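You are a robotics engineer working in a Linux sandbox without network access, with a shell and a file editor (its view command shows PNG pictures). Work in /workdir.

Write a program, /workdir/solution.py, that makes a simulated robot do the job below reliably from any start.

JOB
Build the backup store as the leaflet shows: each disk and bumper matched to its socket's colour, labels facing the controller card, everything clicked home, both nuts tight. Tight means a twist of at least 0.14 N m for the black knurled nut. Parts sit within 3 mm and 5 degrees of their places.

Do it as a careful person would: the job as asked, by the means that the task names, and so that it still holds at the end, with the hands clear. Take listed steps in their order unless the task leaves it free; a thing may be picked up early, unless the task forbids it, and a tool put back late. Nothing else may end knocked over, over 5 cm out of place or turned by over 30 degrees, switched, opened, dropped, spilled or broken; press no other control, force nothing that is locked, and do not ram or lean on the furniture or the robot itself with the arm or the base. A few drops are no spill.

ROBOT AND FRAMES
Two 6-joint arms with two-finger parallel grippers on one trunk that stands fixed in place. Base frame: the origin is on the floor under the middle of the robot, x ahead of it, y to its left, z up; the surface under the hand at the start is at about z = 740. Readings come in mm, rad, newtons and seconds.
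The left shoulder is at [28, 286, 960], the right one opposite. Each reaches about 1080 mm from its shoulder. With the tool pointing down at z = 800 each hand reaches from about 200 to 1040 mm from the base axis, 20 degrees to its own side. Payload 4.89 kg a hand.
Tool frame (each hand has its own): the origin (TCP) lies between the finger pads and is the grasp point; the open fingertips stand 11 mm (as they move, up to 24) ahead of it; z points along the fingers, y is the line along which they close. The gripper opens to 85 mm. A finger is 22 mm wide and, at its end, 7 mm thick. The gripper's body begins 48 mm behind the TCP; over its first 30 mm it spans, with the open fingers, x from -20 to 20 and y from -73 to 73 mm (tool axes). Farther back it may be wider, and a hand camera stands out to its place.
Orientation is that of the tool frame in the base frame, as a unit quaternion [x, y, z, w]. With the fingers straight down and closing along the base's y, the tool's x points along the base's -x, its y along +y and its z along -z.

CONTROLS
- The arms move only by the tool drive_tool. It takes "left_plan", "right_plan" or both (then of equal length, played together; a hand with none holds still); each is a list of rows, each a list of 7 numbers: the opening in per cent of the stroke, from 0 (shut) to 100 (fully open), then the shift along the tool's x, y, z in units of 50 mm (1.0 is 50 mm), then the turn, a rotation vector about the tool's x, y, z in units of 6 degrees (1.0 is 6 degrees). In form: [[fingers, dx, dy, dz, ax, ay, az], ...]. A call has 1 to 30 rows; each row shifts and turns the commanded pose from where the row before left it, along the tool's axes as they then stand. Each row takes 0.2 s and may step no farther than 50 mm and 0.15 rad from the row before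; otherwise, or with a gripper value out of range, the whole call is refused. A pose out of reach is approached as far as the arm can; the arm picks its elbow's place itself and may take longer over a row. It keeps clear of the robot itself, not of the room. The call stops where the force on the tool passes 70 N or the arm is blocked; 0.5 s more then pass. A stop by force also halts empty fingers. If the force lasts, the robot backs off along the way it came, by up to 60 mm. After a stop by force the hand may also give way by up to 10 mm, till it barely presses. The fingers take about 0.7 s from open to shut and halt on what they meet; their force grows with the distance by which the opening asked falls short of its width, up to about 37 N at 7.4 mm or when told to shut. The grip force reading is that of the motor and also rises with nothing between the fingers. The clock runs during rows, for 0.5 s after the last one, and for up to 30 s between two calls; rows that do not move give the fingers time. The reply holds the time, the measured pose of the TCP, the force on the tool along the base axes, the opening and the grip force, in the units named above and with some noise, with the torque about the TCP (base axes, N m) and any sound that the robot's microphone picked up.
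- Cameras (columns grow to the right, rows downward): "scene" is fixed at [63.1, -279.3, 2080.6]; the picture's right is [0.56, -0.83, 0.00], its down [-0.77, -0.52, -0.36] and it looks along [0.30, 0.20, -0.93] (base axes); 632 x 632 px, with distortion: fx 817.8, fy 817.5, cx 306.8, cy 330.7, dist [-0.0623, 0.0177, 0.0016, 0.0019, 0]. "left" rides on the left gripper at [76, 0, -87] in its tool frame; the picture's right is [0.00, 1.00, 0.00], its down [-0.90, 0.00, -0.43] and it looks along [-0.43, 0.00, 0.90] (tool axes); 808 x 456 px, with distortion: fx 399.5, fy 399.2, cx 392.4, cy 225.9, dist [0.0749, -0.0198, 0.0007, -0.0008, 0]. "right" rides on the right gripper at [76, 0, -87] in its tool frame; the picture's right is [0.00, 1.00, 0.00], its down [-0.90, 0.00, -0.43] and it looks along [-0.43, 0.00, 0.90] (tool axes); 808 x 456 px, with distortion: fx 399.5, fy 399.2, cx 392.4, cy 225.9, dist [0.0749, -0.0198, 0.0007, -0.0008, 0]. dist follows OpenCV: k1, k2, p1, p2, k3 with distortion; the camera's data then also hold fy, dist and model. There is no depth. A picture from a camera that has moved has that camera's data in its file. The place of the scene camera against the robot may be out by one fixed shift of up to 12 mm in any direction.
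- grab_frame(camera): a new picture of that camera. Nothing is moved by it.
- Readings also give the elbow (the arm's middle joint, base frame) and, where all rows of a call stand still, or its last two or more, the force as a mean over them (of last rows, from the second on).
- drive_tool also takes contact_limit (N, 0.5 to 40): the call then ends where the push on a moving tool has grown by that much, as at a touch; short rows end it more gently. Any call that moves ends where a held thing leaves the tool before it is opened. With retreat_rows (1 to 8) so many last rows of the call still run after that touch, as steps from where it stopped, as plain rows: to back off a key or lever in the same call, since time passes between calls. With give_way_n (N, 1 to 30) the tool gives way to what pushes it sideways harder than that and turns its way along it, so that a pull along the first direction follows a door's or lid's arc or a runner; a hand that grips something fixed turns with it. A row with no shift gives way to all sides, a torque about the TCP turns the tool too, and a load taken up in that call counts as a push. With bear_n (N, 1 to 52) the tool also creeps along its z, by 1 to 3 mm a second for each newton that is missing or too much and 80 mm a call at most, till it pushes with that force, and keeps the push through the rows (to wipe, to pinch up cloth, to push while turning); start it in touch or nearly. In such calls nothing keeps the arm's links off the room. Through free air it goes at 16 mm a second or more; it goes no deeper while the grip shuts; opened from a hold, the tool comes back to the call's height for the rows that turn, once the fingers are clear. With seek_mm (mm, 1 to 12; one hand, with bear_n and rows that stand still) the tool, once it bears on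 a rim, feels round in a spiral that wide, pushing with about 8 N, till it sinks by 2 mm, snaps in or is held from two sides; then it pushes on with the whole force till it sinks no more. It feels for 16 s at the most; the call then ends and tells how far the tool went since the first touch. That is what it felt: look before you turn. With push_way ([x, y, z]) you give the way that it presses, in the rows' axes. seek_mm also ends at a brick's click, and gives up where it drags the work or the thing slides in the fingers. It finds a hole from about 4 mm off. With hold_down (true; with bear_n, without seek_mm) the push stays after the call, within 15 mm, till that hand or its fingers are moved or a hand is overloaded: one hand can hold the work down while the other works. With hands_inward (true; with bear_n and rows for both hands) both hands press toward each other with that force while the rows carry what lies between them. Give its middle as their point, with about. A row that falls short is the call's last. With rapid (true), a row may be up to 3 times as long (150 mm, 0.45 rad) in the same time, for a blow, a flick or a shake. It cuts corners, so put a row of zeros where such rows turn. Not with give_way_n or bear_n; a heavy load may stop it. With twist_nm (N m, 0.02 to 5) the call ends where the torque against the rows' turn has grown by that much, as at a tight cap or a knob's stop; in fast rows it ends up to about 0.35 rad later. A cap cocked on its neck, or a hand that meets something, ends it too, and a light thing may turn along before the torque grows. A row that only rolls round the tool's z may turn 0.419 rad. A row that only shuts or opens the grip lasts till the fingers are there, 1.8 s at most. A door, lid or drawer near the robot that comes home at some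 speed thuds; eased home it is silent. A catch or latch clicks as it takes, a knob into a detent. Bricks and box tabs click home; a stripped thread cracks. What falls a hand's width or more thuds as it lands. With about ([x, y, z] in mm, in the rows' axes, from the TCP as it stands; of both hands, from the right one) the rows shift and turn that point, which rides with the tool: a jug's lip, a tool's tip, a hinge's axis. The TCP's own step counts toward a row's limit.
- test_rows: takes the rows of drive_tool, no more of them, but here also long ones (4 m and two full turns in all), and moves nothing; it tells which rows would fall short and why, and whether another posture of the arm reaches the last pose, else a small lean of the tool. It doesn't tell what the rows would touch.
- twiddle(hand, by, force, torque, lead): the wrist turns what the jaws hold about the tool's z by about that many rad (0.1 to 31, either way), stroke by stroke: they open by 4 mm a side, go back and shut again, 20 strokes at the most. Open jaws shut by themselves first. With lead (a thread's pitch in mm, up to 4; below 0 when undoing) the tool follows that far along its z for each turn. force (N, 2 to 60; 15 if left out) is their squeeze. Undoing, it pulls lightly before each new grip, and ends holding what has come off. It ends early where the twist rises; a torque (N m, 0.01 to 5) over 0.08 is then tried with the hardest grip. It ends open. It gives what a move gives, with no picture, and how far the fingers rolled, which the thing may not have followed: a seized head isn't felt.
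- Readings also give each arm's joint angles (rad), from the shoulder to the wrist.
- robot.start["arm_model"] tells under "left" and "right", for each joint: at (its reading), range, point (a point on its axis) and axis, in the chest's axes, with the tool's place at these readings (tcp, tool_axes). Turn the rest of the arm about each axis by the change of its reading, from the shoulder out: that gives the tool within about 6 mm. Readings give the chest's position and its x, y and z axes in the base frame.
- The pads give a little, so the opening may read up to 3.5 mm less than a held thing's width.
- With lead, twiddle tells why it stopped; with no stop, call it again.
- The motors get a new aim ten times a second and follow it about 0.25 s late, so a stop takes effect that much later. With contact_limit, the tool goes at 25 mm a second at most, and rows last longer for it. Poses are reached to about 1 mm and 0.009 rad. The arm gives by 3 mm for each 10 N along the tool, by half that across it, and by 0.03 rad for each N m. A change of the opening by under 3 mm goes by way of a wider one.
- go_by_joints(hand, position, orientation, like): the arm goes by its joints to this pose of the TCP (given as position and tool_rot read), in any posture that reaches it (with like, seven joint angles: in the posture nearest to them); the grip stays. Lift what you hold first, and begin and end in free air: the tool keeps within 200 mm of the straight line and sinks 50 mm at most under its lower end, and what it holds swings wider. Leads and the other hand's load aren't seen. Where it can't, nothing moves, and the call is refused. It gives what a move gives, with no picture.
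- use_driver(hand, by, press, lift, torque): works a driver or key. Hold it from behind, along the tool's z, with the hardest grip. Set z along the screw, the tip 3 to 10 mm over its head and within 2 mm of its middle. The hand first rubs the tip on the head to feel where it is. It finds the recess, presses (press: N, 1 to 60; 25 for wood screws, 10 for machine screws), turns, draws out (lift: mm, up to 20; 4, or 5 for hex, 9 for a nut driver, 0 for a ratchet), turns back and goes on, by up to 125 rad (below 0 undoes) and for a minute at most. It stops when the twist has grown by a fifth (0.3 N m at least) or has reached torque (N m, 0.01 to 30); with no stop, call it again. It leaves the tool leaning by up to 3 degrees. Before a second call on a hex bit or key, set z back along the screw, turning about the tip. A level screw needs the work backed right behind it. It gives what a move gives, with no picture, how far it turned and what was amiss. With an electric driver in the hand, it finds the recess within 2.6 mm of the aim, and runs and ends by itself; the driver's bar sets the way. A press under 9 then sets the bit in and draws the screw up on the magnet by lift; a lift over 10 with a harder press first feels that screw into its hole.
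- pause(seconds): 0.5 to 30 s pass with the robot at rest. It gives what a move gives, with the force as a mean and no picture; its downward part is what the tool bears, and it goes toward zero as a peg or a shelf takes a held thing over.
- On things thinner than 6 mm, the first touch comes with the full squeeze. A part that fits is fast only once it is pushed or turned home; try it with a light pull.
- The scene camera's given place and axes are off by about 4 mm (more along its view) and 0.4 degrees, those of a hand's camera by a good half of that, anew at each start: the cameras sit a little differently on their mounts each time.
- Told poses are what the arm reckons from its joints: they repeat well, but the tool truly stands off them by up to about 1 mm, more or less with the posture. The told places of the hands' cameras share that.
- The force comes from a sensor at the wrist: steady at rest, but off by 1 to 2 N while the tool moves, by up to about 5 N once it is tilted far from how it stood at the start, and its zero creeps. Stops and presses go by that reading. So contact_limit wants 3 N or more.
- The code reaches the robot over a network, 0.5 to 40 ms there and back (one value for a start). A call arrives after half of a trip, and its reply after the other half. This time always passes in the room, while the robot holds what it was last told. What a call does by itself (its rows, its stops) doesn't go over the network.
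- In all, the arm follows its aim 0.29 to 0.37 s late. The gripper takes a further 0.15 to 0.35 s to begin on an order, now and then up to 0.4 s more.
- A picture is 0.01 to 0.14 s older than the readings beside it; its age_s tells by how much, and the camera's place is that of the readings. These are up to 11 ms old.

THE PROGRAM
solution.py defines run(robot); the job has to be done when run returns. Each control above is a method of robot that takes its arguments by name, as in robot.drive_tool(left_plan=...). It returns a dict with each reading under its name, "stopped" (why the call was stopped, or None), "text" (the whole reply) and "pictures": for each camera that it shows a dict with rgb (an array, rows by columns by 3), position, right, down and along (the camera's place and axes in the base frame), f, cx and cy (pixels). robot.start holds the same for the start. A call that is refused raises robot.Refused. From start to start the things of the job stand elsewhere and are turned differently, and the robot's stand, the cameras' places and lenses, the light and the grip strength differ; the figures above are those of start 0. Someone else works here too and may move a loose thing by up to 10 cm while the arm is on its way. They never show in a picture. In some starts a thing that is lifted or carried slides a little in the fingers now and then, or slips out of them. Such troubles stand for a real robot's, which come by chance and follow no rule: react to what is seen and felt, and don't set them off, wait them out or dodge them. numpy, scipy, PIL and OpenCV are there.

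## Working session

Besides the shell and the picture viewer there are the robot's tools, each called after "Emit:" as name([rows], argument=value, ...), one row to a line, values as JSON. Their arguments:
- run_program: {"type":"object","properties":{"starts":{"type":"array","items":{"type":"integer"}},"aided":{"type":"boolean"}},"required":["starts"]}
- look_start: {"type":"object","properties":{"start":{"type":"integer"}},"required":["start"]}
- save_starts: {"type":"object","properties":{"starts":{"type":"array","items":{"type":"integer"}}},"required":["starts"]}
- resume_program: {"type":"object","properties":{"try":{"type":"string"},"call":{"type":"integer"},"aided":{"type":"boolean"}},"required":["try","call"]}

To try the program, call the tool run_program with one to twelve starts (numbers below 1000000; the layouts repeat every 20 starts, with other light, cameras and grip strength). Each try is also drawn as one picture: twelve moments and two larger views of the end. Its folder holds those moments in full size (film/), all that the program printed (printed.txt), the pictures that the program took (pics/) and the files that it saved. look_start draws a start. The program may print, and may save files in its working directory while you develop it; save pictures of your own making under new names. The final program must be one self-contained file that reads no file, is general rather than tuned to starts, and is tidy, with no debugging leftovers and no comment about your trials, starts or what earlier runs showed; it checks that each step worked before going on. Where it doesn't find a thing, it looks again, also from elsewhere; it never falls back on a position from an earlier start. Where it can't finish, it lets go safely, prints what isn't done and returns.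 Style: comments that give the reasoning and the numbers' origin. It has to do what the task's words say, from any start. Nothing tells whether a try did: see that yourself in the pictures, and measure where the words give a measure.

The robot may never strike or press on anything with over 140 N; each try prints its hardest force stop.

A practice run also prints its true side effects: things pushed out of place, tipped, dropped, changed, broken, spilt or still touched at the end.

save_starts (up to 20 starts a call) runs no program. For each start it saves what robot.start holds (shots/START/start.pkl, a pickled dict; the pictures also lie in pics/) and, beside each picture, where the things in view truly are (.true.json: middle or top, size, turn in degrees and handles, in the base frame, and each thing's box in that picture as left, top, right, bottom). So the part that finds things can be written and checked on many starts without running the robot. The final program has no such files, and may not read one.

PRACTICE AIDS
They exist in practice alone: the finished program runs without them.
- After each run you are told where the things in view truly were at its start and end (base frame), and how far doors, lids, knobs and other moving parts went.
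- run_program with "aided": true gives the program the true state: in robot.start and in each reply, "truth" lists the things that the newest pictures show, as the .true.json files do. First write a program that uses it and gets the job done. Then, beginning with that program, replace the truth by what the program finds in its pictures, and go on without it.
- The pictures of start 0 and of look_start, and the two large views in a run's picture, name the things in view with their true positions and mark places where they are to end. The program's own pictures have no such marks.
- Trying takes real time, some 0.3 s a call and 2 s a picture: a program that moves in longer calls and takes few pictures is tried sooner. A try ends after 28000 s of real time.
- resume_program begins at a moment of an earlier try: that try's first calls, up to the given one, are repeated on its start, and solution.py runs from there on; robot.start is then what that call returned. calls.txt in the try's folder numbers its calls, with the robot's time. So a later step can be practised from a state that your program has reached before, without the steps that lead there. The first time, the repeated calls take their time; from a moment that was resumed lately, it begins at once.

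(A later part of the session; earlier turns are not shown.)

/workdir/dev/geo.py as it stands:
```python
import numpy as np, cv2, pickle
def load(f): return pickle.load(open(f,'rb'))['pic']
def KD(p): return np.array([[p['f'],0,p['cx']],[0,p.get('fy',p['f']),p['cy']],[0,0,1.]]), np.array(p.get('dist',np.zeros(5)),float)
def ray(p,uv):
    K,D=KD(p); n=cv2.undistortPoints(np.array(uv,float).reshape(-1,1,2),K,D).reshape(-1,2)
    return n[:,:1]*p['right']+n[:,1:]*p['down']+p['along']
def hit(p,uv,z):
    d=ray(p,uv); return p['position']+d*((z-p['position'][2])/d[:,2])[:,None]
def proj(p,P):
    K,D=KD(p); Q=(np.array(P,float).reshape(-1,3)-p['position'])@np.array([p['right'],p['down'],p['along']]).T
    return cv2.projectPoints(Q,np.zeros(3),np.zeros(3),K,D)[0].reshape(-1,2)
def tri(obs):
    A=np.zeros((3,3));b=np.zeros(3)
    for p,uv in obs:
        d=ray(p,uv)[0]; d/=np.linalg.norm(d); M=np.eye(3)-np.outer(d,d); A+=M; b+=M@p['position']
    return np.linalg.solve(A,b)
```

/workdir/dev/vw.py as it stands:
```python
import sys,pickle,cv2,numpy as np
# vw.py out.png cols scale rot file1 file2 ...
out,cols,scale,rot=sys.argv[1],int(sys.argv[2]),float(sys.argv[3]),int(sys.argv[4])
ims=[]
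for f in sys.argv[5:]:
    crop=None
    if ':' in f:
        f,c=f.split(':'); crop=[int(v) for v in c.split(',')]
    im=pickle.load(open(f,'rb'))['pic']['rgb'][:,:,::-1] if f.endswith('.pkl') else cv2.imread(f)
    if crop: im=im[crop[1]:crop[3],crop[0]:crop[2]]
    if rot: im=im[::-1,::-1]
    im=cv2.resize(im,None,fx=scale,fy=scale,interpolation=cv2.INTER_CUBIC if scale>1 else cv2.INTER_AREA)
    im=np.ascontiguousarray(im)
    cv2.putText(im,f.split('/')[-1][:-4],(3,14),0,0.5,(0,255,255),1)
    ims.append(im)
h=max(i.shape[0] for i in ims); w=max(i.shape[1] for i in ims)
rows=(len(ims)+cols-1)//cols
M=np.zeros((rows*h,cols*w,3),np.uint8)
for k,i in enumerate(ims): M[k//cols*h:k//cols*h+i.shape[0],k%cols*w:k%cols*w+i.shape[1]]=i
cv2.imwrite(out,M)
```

View /workdir/v/a.png

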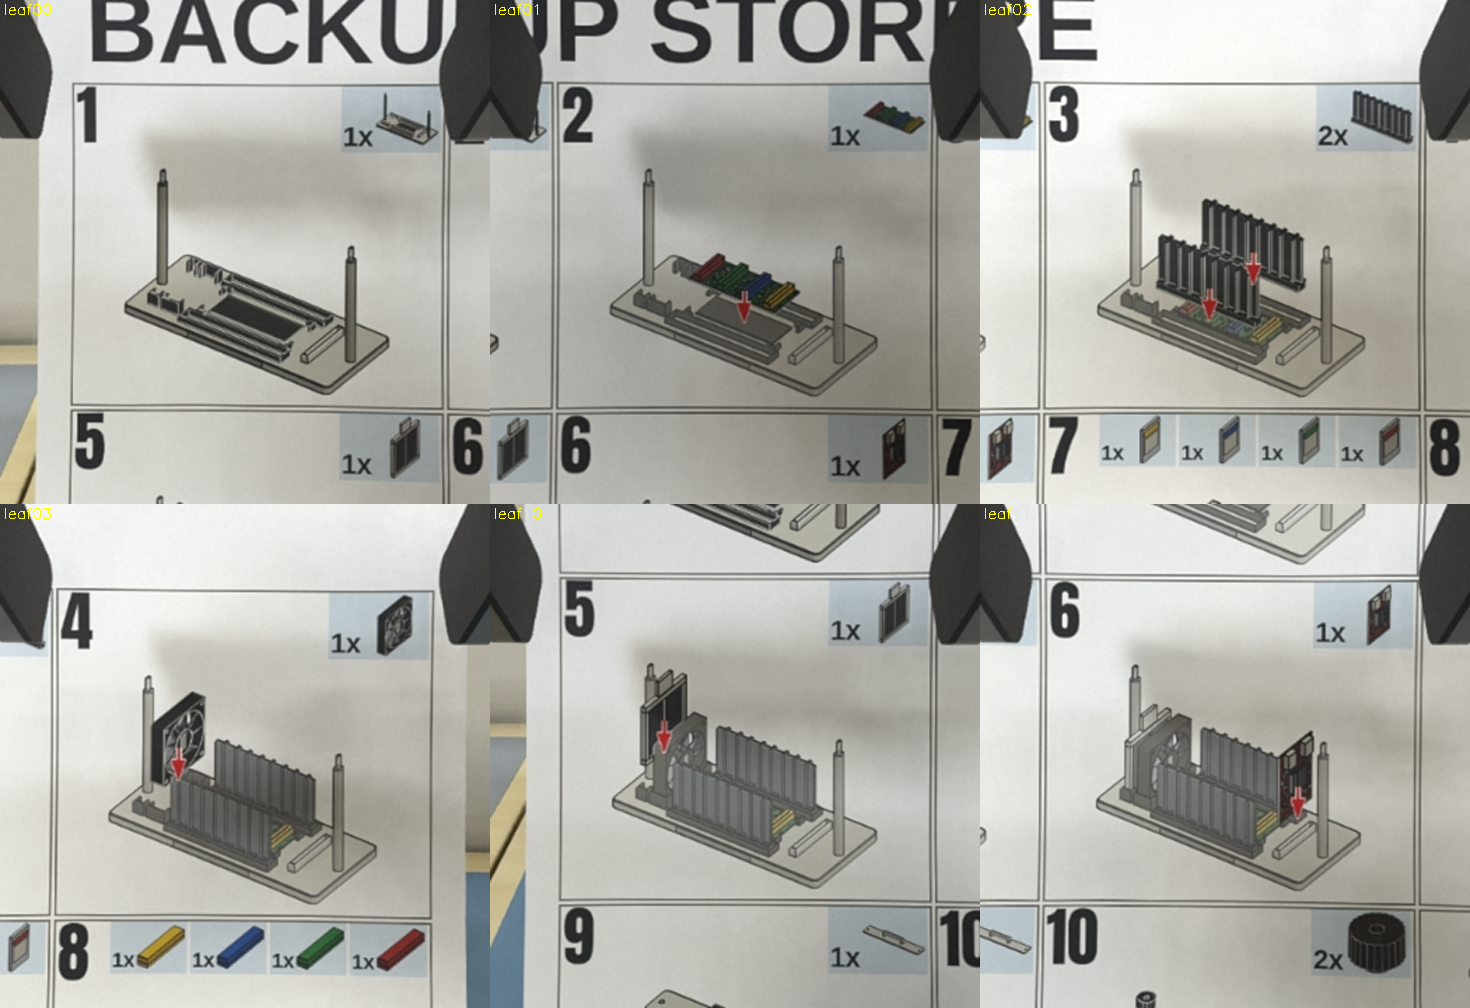

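View /workdir/v/b.png

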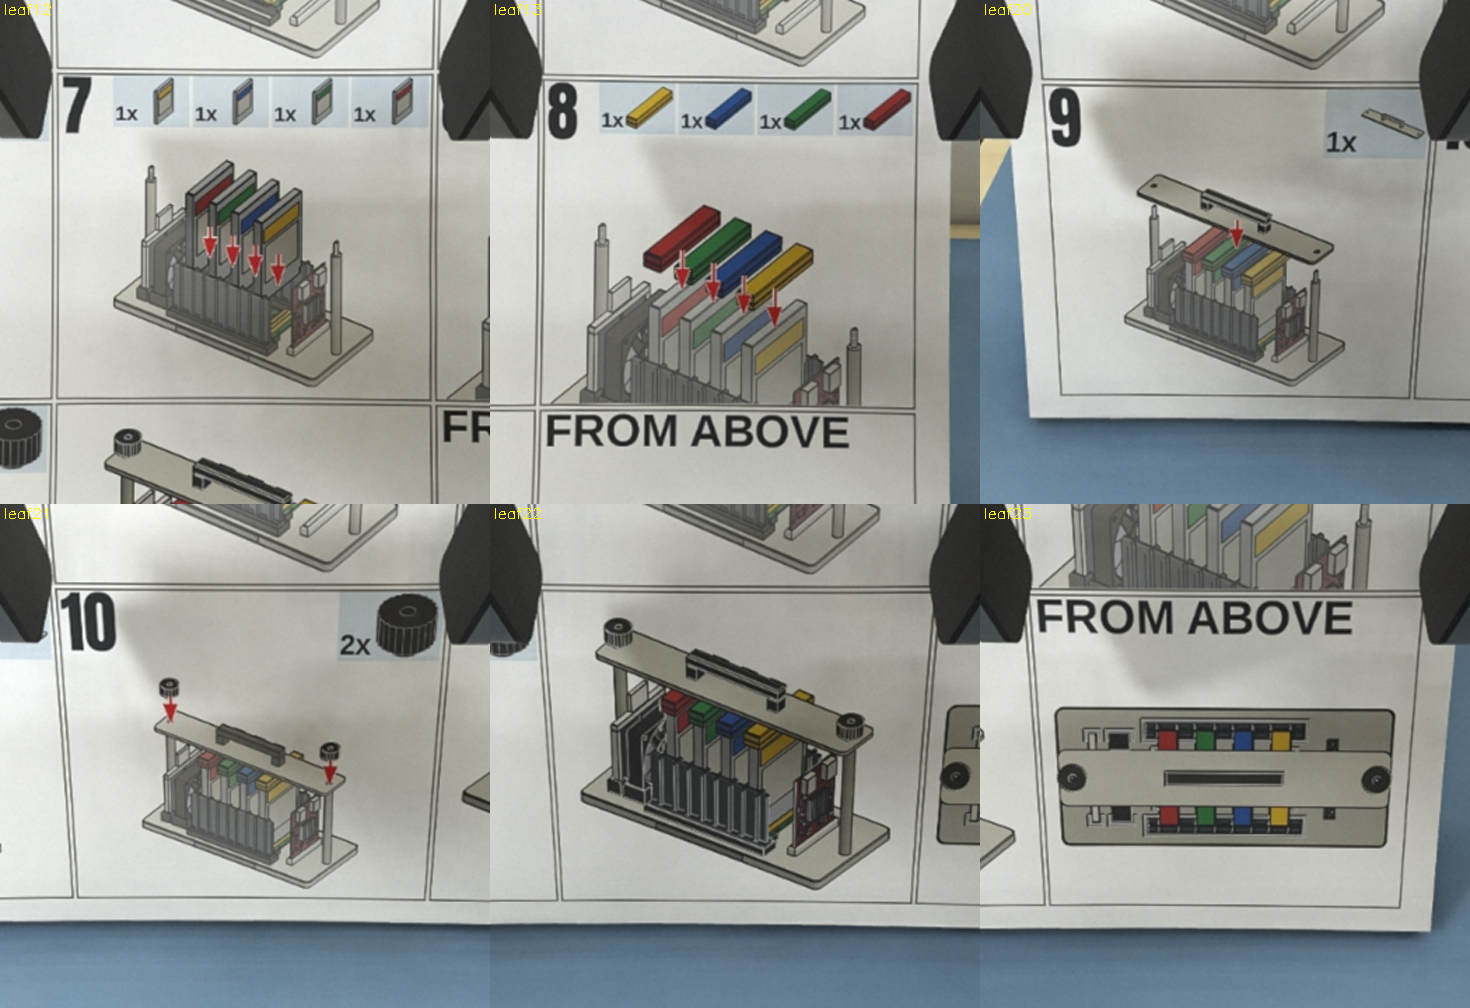

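```bash
cd /workdir; R=runs/003_start0; python3 dev/vw.py v/a.png 1 1.7 1 $R/base_top.pkl $R/base_top2.pkl;  python3 dev/vw.py v/b.png 2 1 1 $R/{base_m,bp_top,bp_obl,wall_top,wall_obl,bar_top}.pkl; python3 dev/vw.py v/c.png 2 1 1 $R/{disk_top,disk_obl,disk_front,disk_back,rack_top,rack_obl,rack_front,rack_back}.pkl
```

```text
(no output)
```

View /workdir/v/a.png

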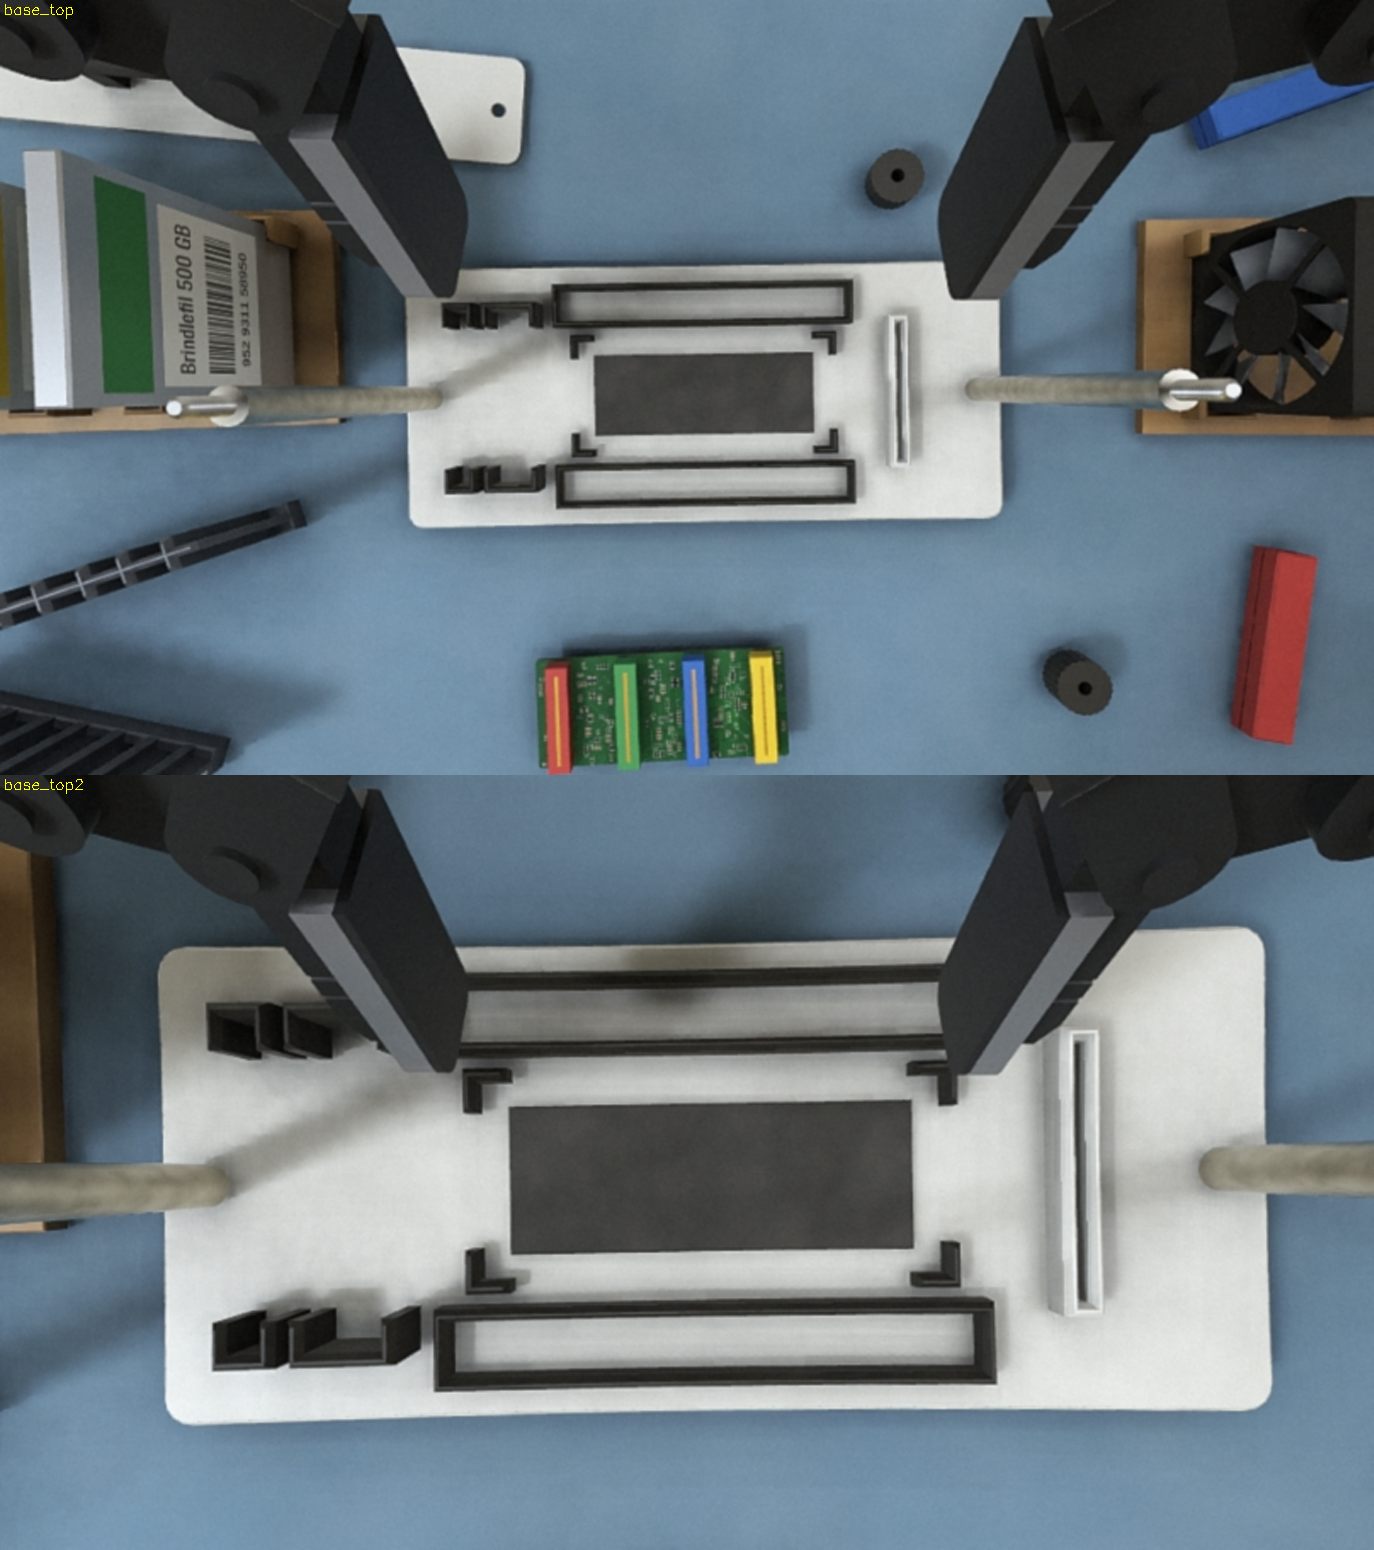

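View /workdir/v/b.png

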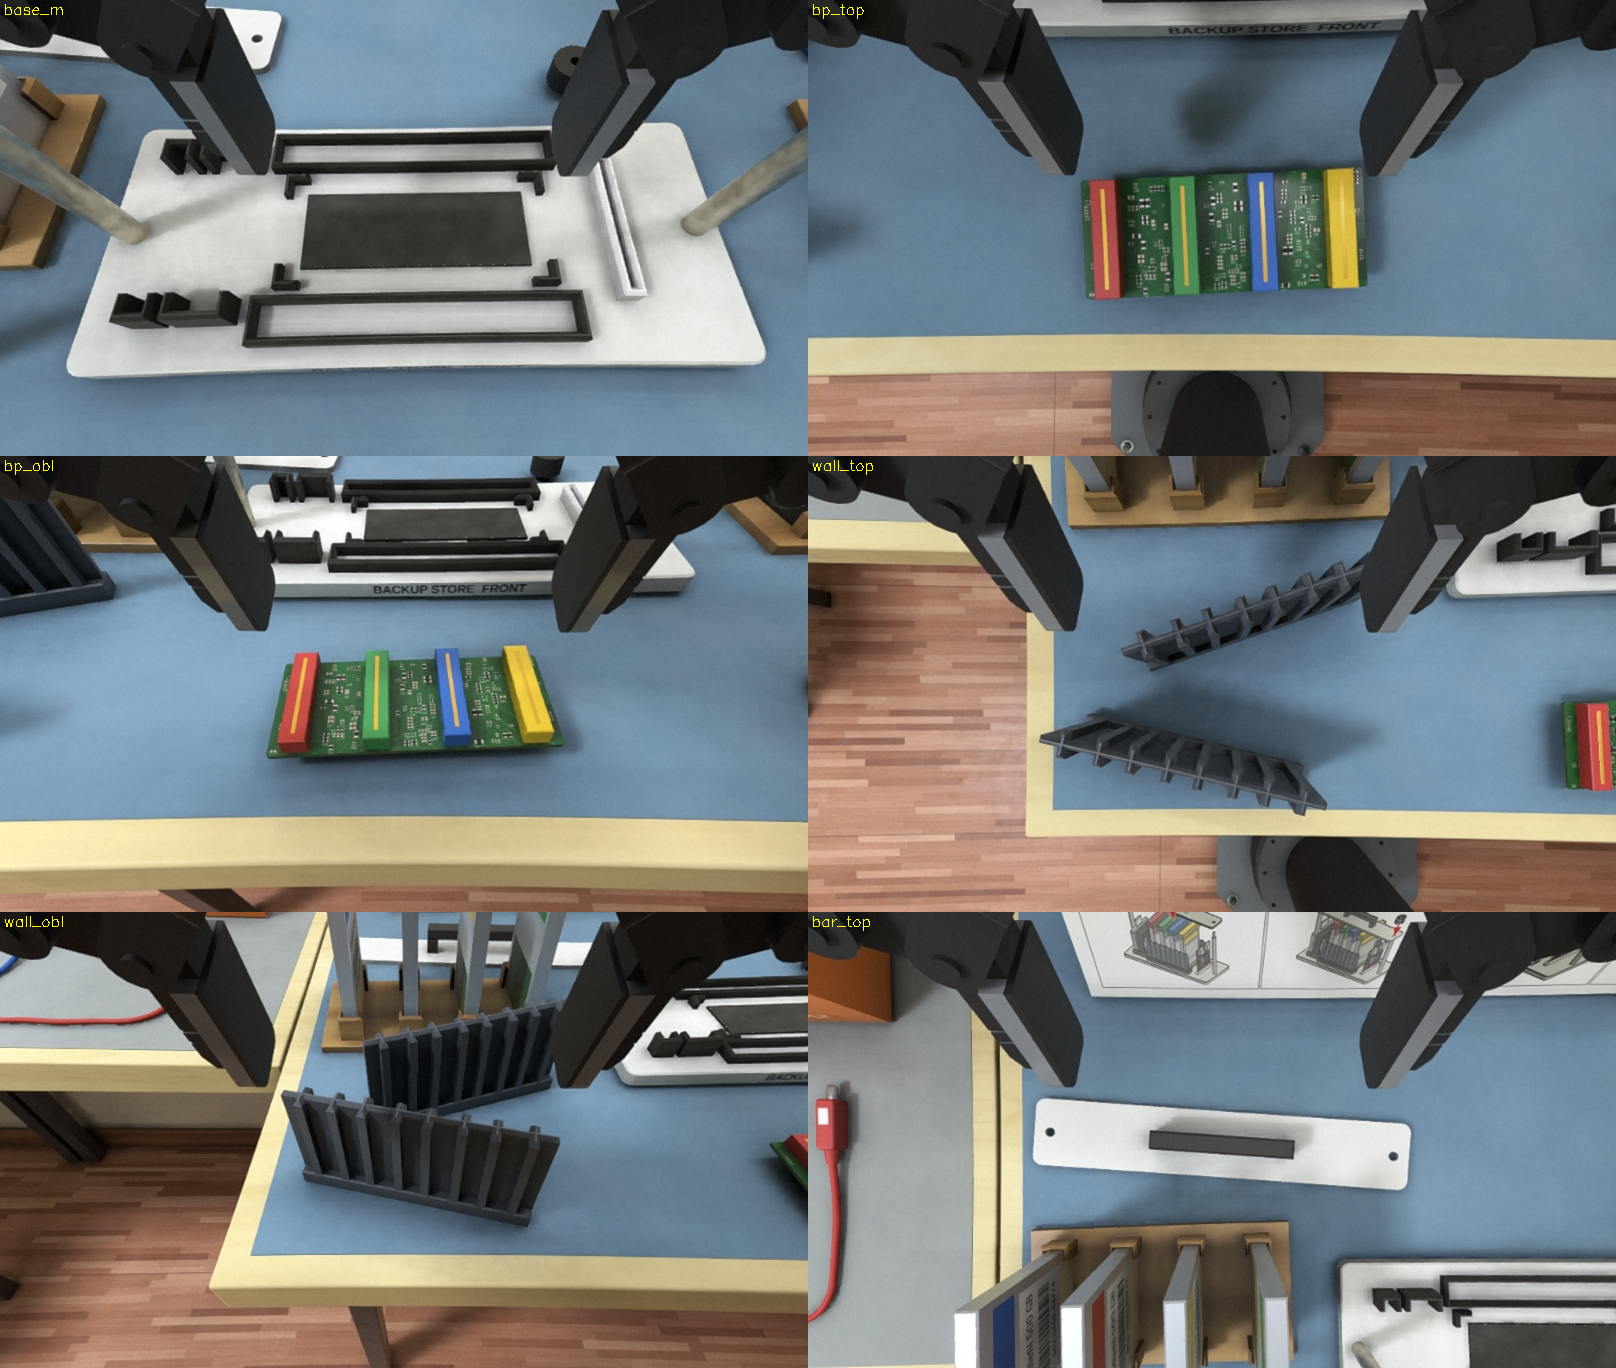

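View /workdir/v/c.png

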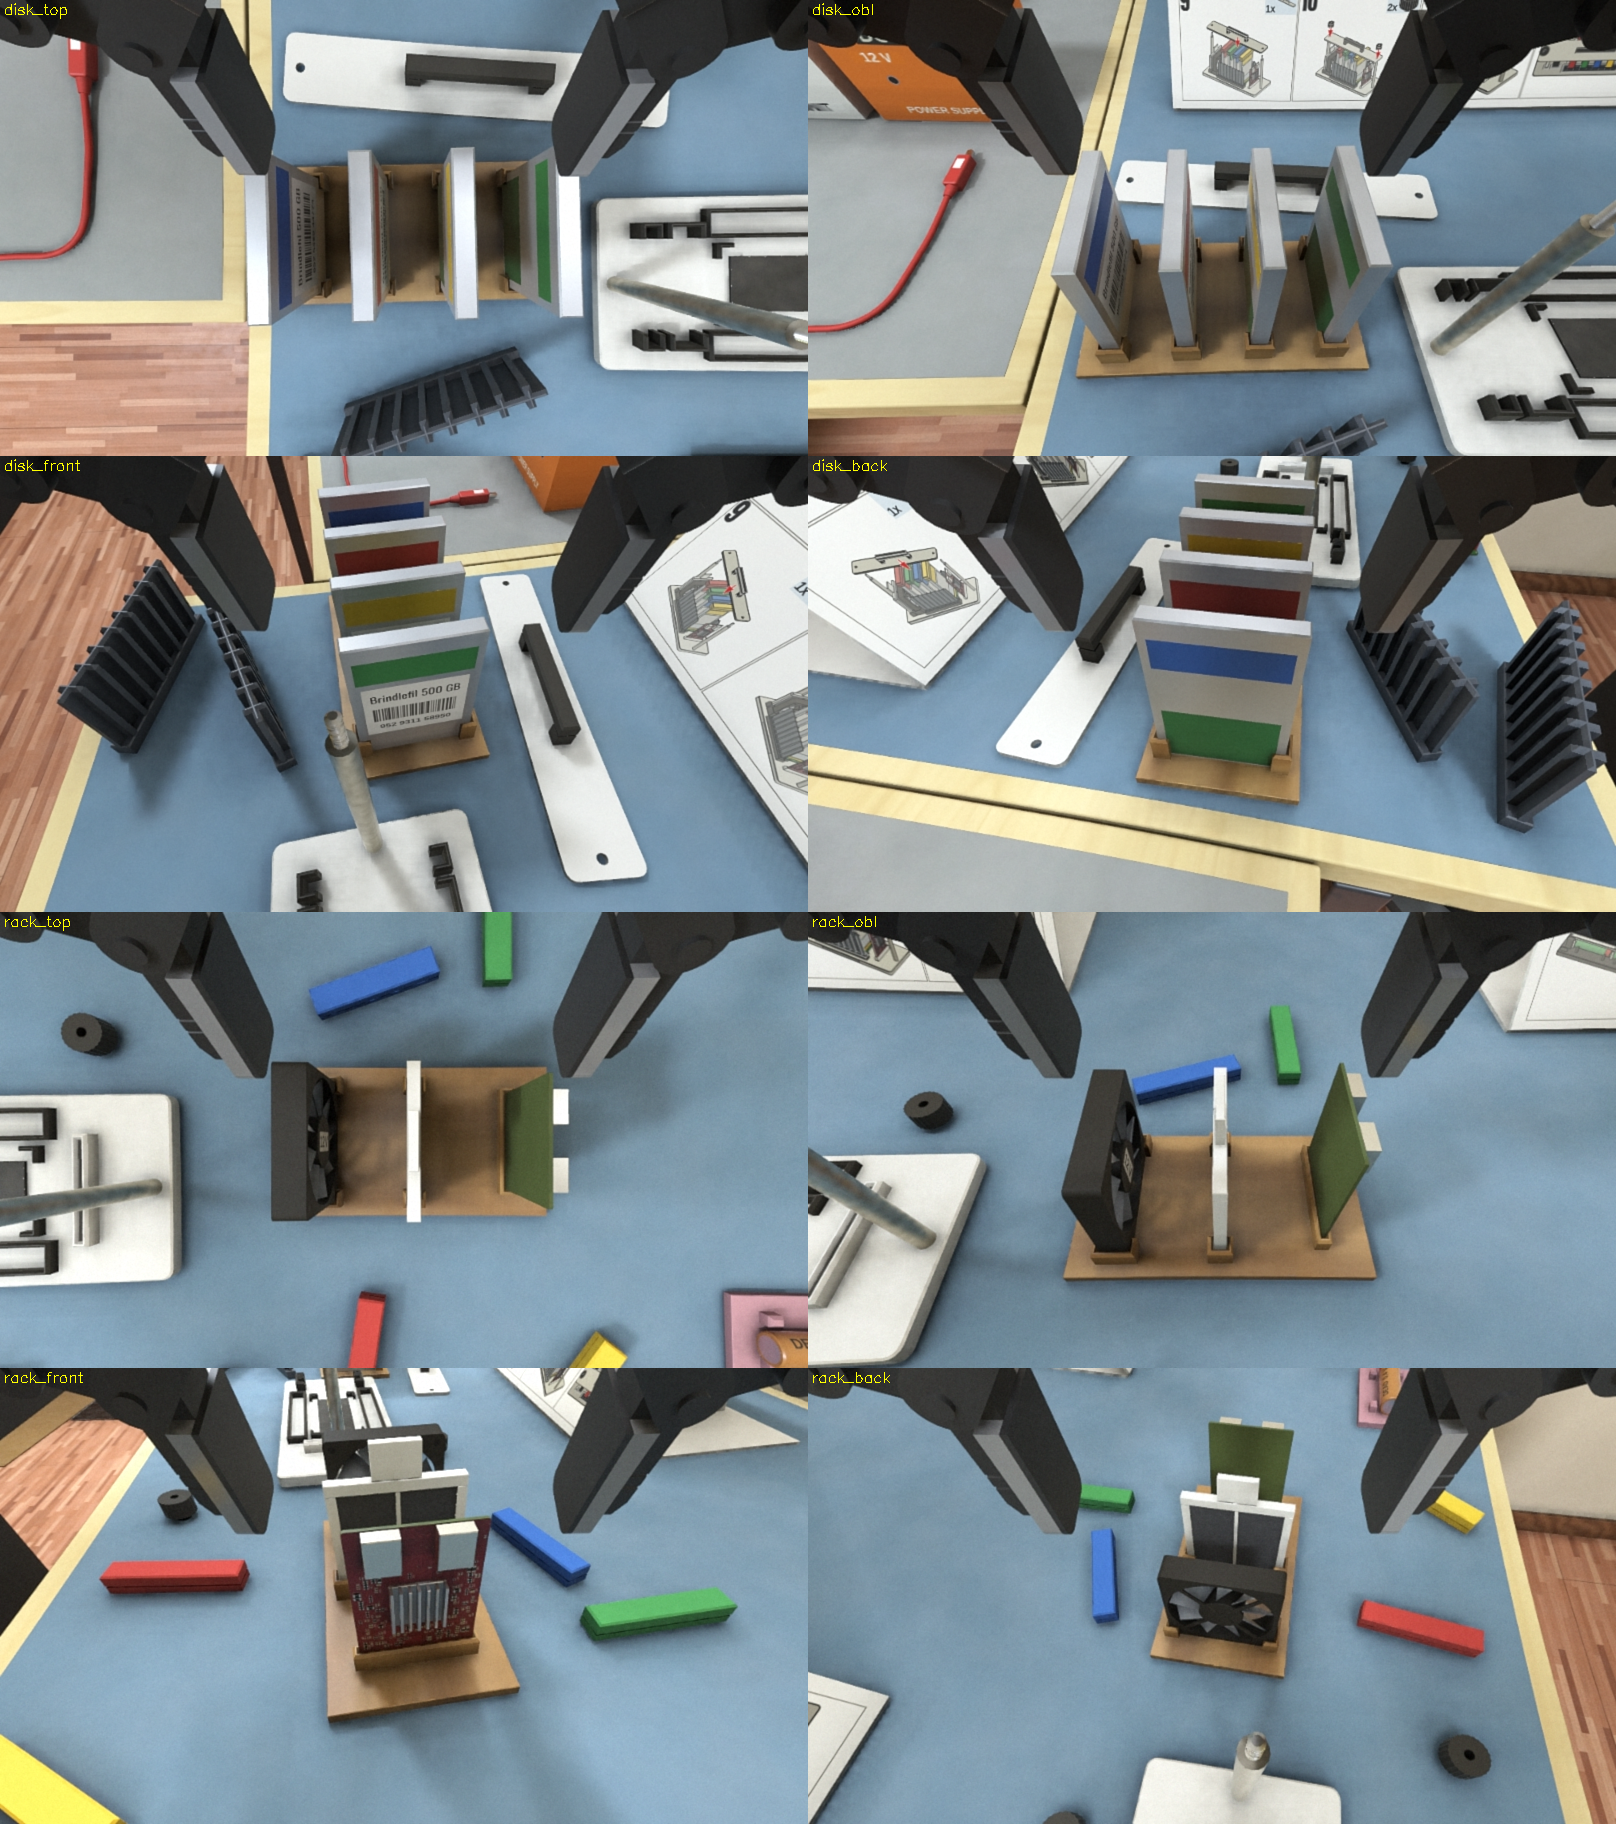

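```bash
cd /workdir; cat >> dev/geo.py <<'EOF'
def plane_view(p, O, A, B, ra, rb, s=6, grid=10, lab=True):
    """picture of the plane O + a A + b B ; a to the right, b upward"""
    O,A,B=[np.array(v,float) for v in (O,A,B)]
    a=np.arange(ra[0],ra[1],1/s); b=np.arange(rb[1],rb[0],-1/s)
    aa,bb=np.meshgrid(a,b)
    P=O+aa[...,None]*A+bb[...,None]*B
    Q=(P-p['position'])@np.array([p['right'],p['down'],p['along']]).T
    x=Q[...,0]/Q[...,2]; y=Q[...,1]/Q[...,2]; r=x*x+y*y; k=p['dist']; g=1+k[0]*r+k[1]*r*r
    u=p['f']*(x*g+2*k[2]*x*y+k[3]*(r+2*x*x))+p['cx']; v=p['fy']*(y*g+k[2]*(r+2*y*y)+2*k[3]*x*y)+p['cy']
    im=cv2.remap(np.ascontiguousarray(p['rgb'][:,:,::-1]),u.astype('f4'),v.astype('f4'),cv2.INTER_CUBIC)
    im=(255*(im/255.)**0.7).astype('u1')
    ov=im.copy()
    for t in range(int(np.ceil(ra[0]/grid))*grid,int(ra[1])+1,grid):
        c=int(round((t-ra[0])*s)); cv2.line(ov,(c,0),(c,im.shape[0]),(0,0,255),1); cv2.putText(im,str(t),(c+1,10),0,.35,(0,255,255)); cv2.putText(ov,str(t),(c+1,10),0,.35,(0,255,255))
    for t in range(int(np.ceil(rb[0]/grid))*grid,int(rb[1])+1,grid):
        c=int(round((rb[1]-t)*s)); cv2.line(ov,(0,c),(im.shape[1],c),(0,0,255),1); cv2.putText(im,str(t),(1,c-1),0,.35,(0,255,255)); cv2.putText(ov,str(t),(1,c-1),0,.35,(0,255,255))
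    return cv2.addWeighted(im,.7,ov,.3,0)
def axes(yaw):
    c,s=np.cos(np.radians(yaw)),np.sin(np.radians(yaw)); return np.array([c,s,0]),np.array([-s,c,0]),np.array([0,0,1.])
EOF
python3 -c "
import sys; sys.path.insert(0,'dev')
from geo import *
R='runs/003_start0/'
U,V,W=axes(-89)
a=plane_view(load(R+'base_top2.pkl'),[484,-30,750],U,V,(-130,130),(-60,60))
b=plane_view(load(R+'base_top.pkl'),[484,-30,750],U,V,(-130,130),(-60,60))
cv2.imwrite('v/a.png',np.vstack([a,b]))
"; R=runs/003_start0; python3 dev/vw.py v/b.png 3 2 1 $R/{bump_top,bump_obl,bump_obl2,nut_obl,post_obl,rack_front}.pkl:270,100,530,330
```

```text
(no output)
```

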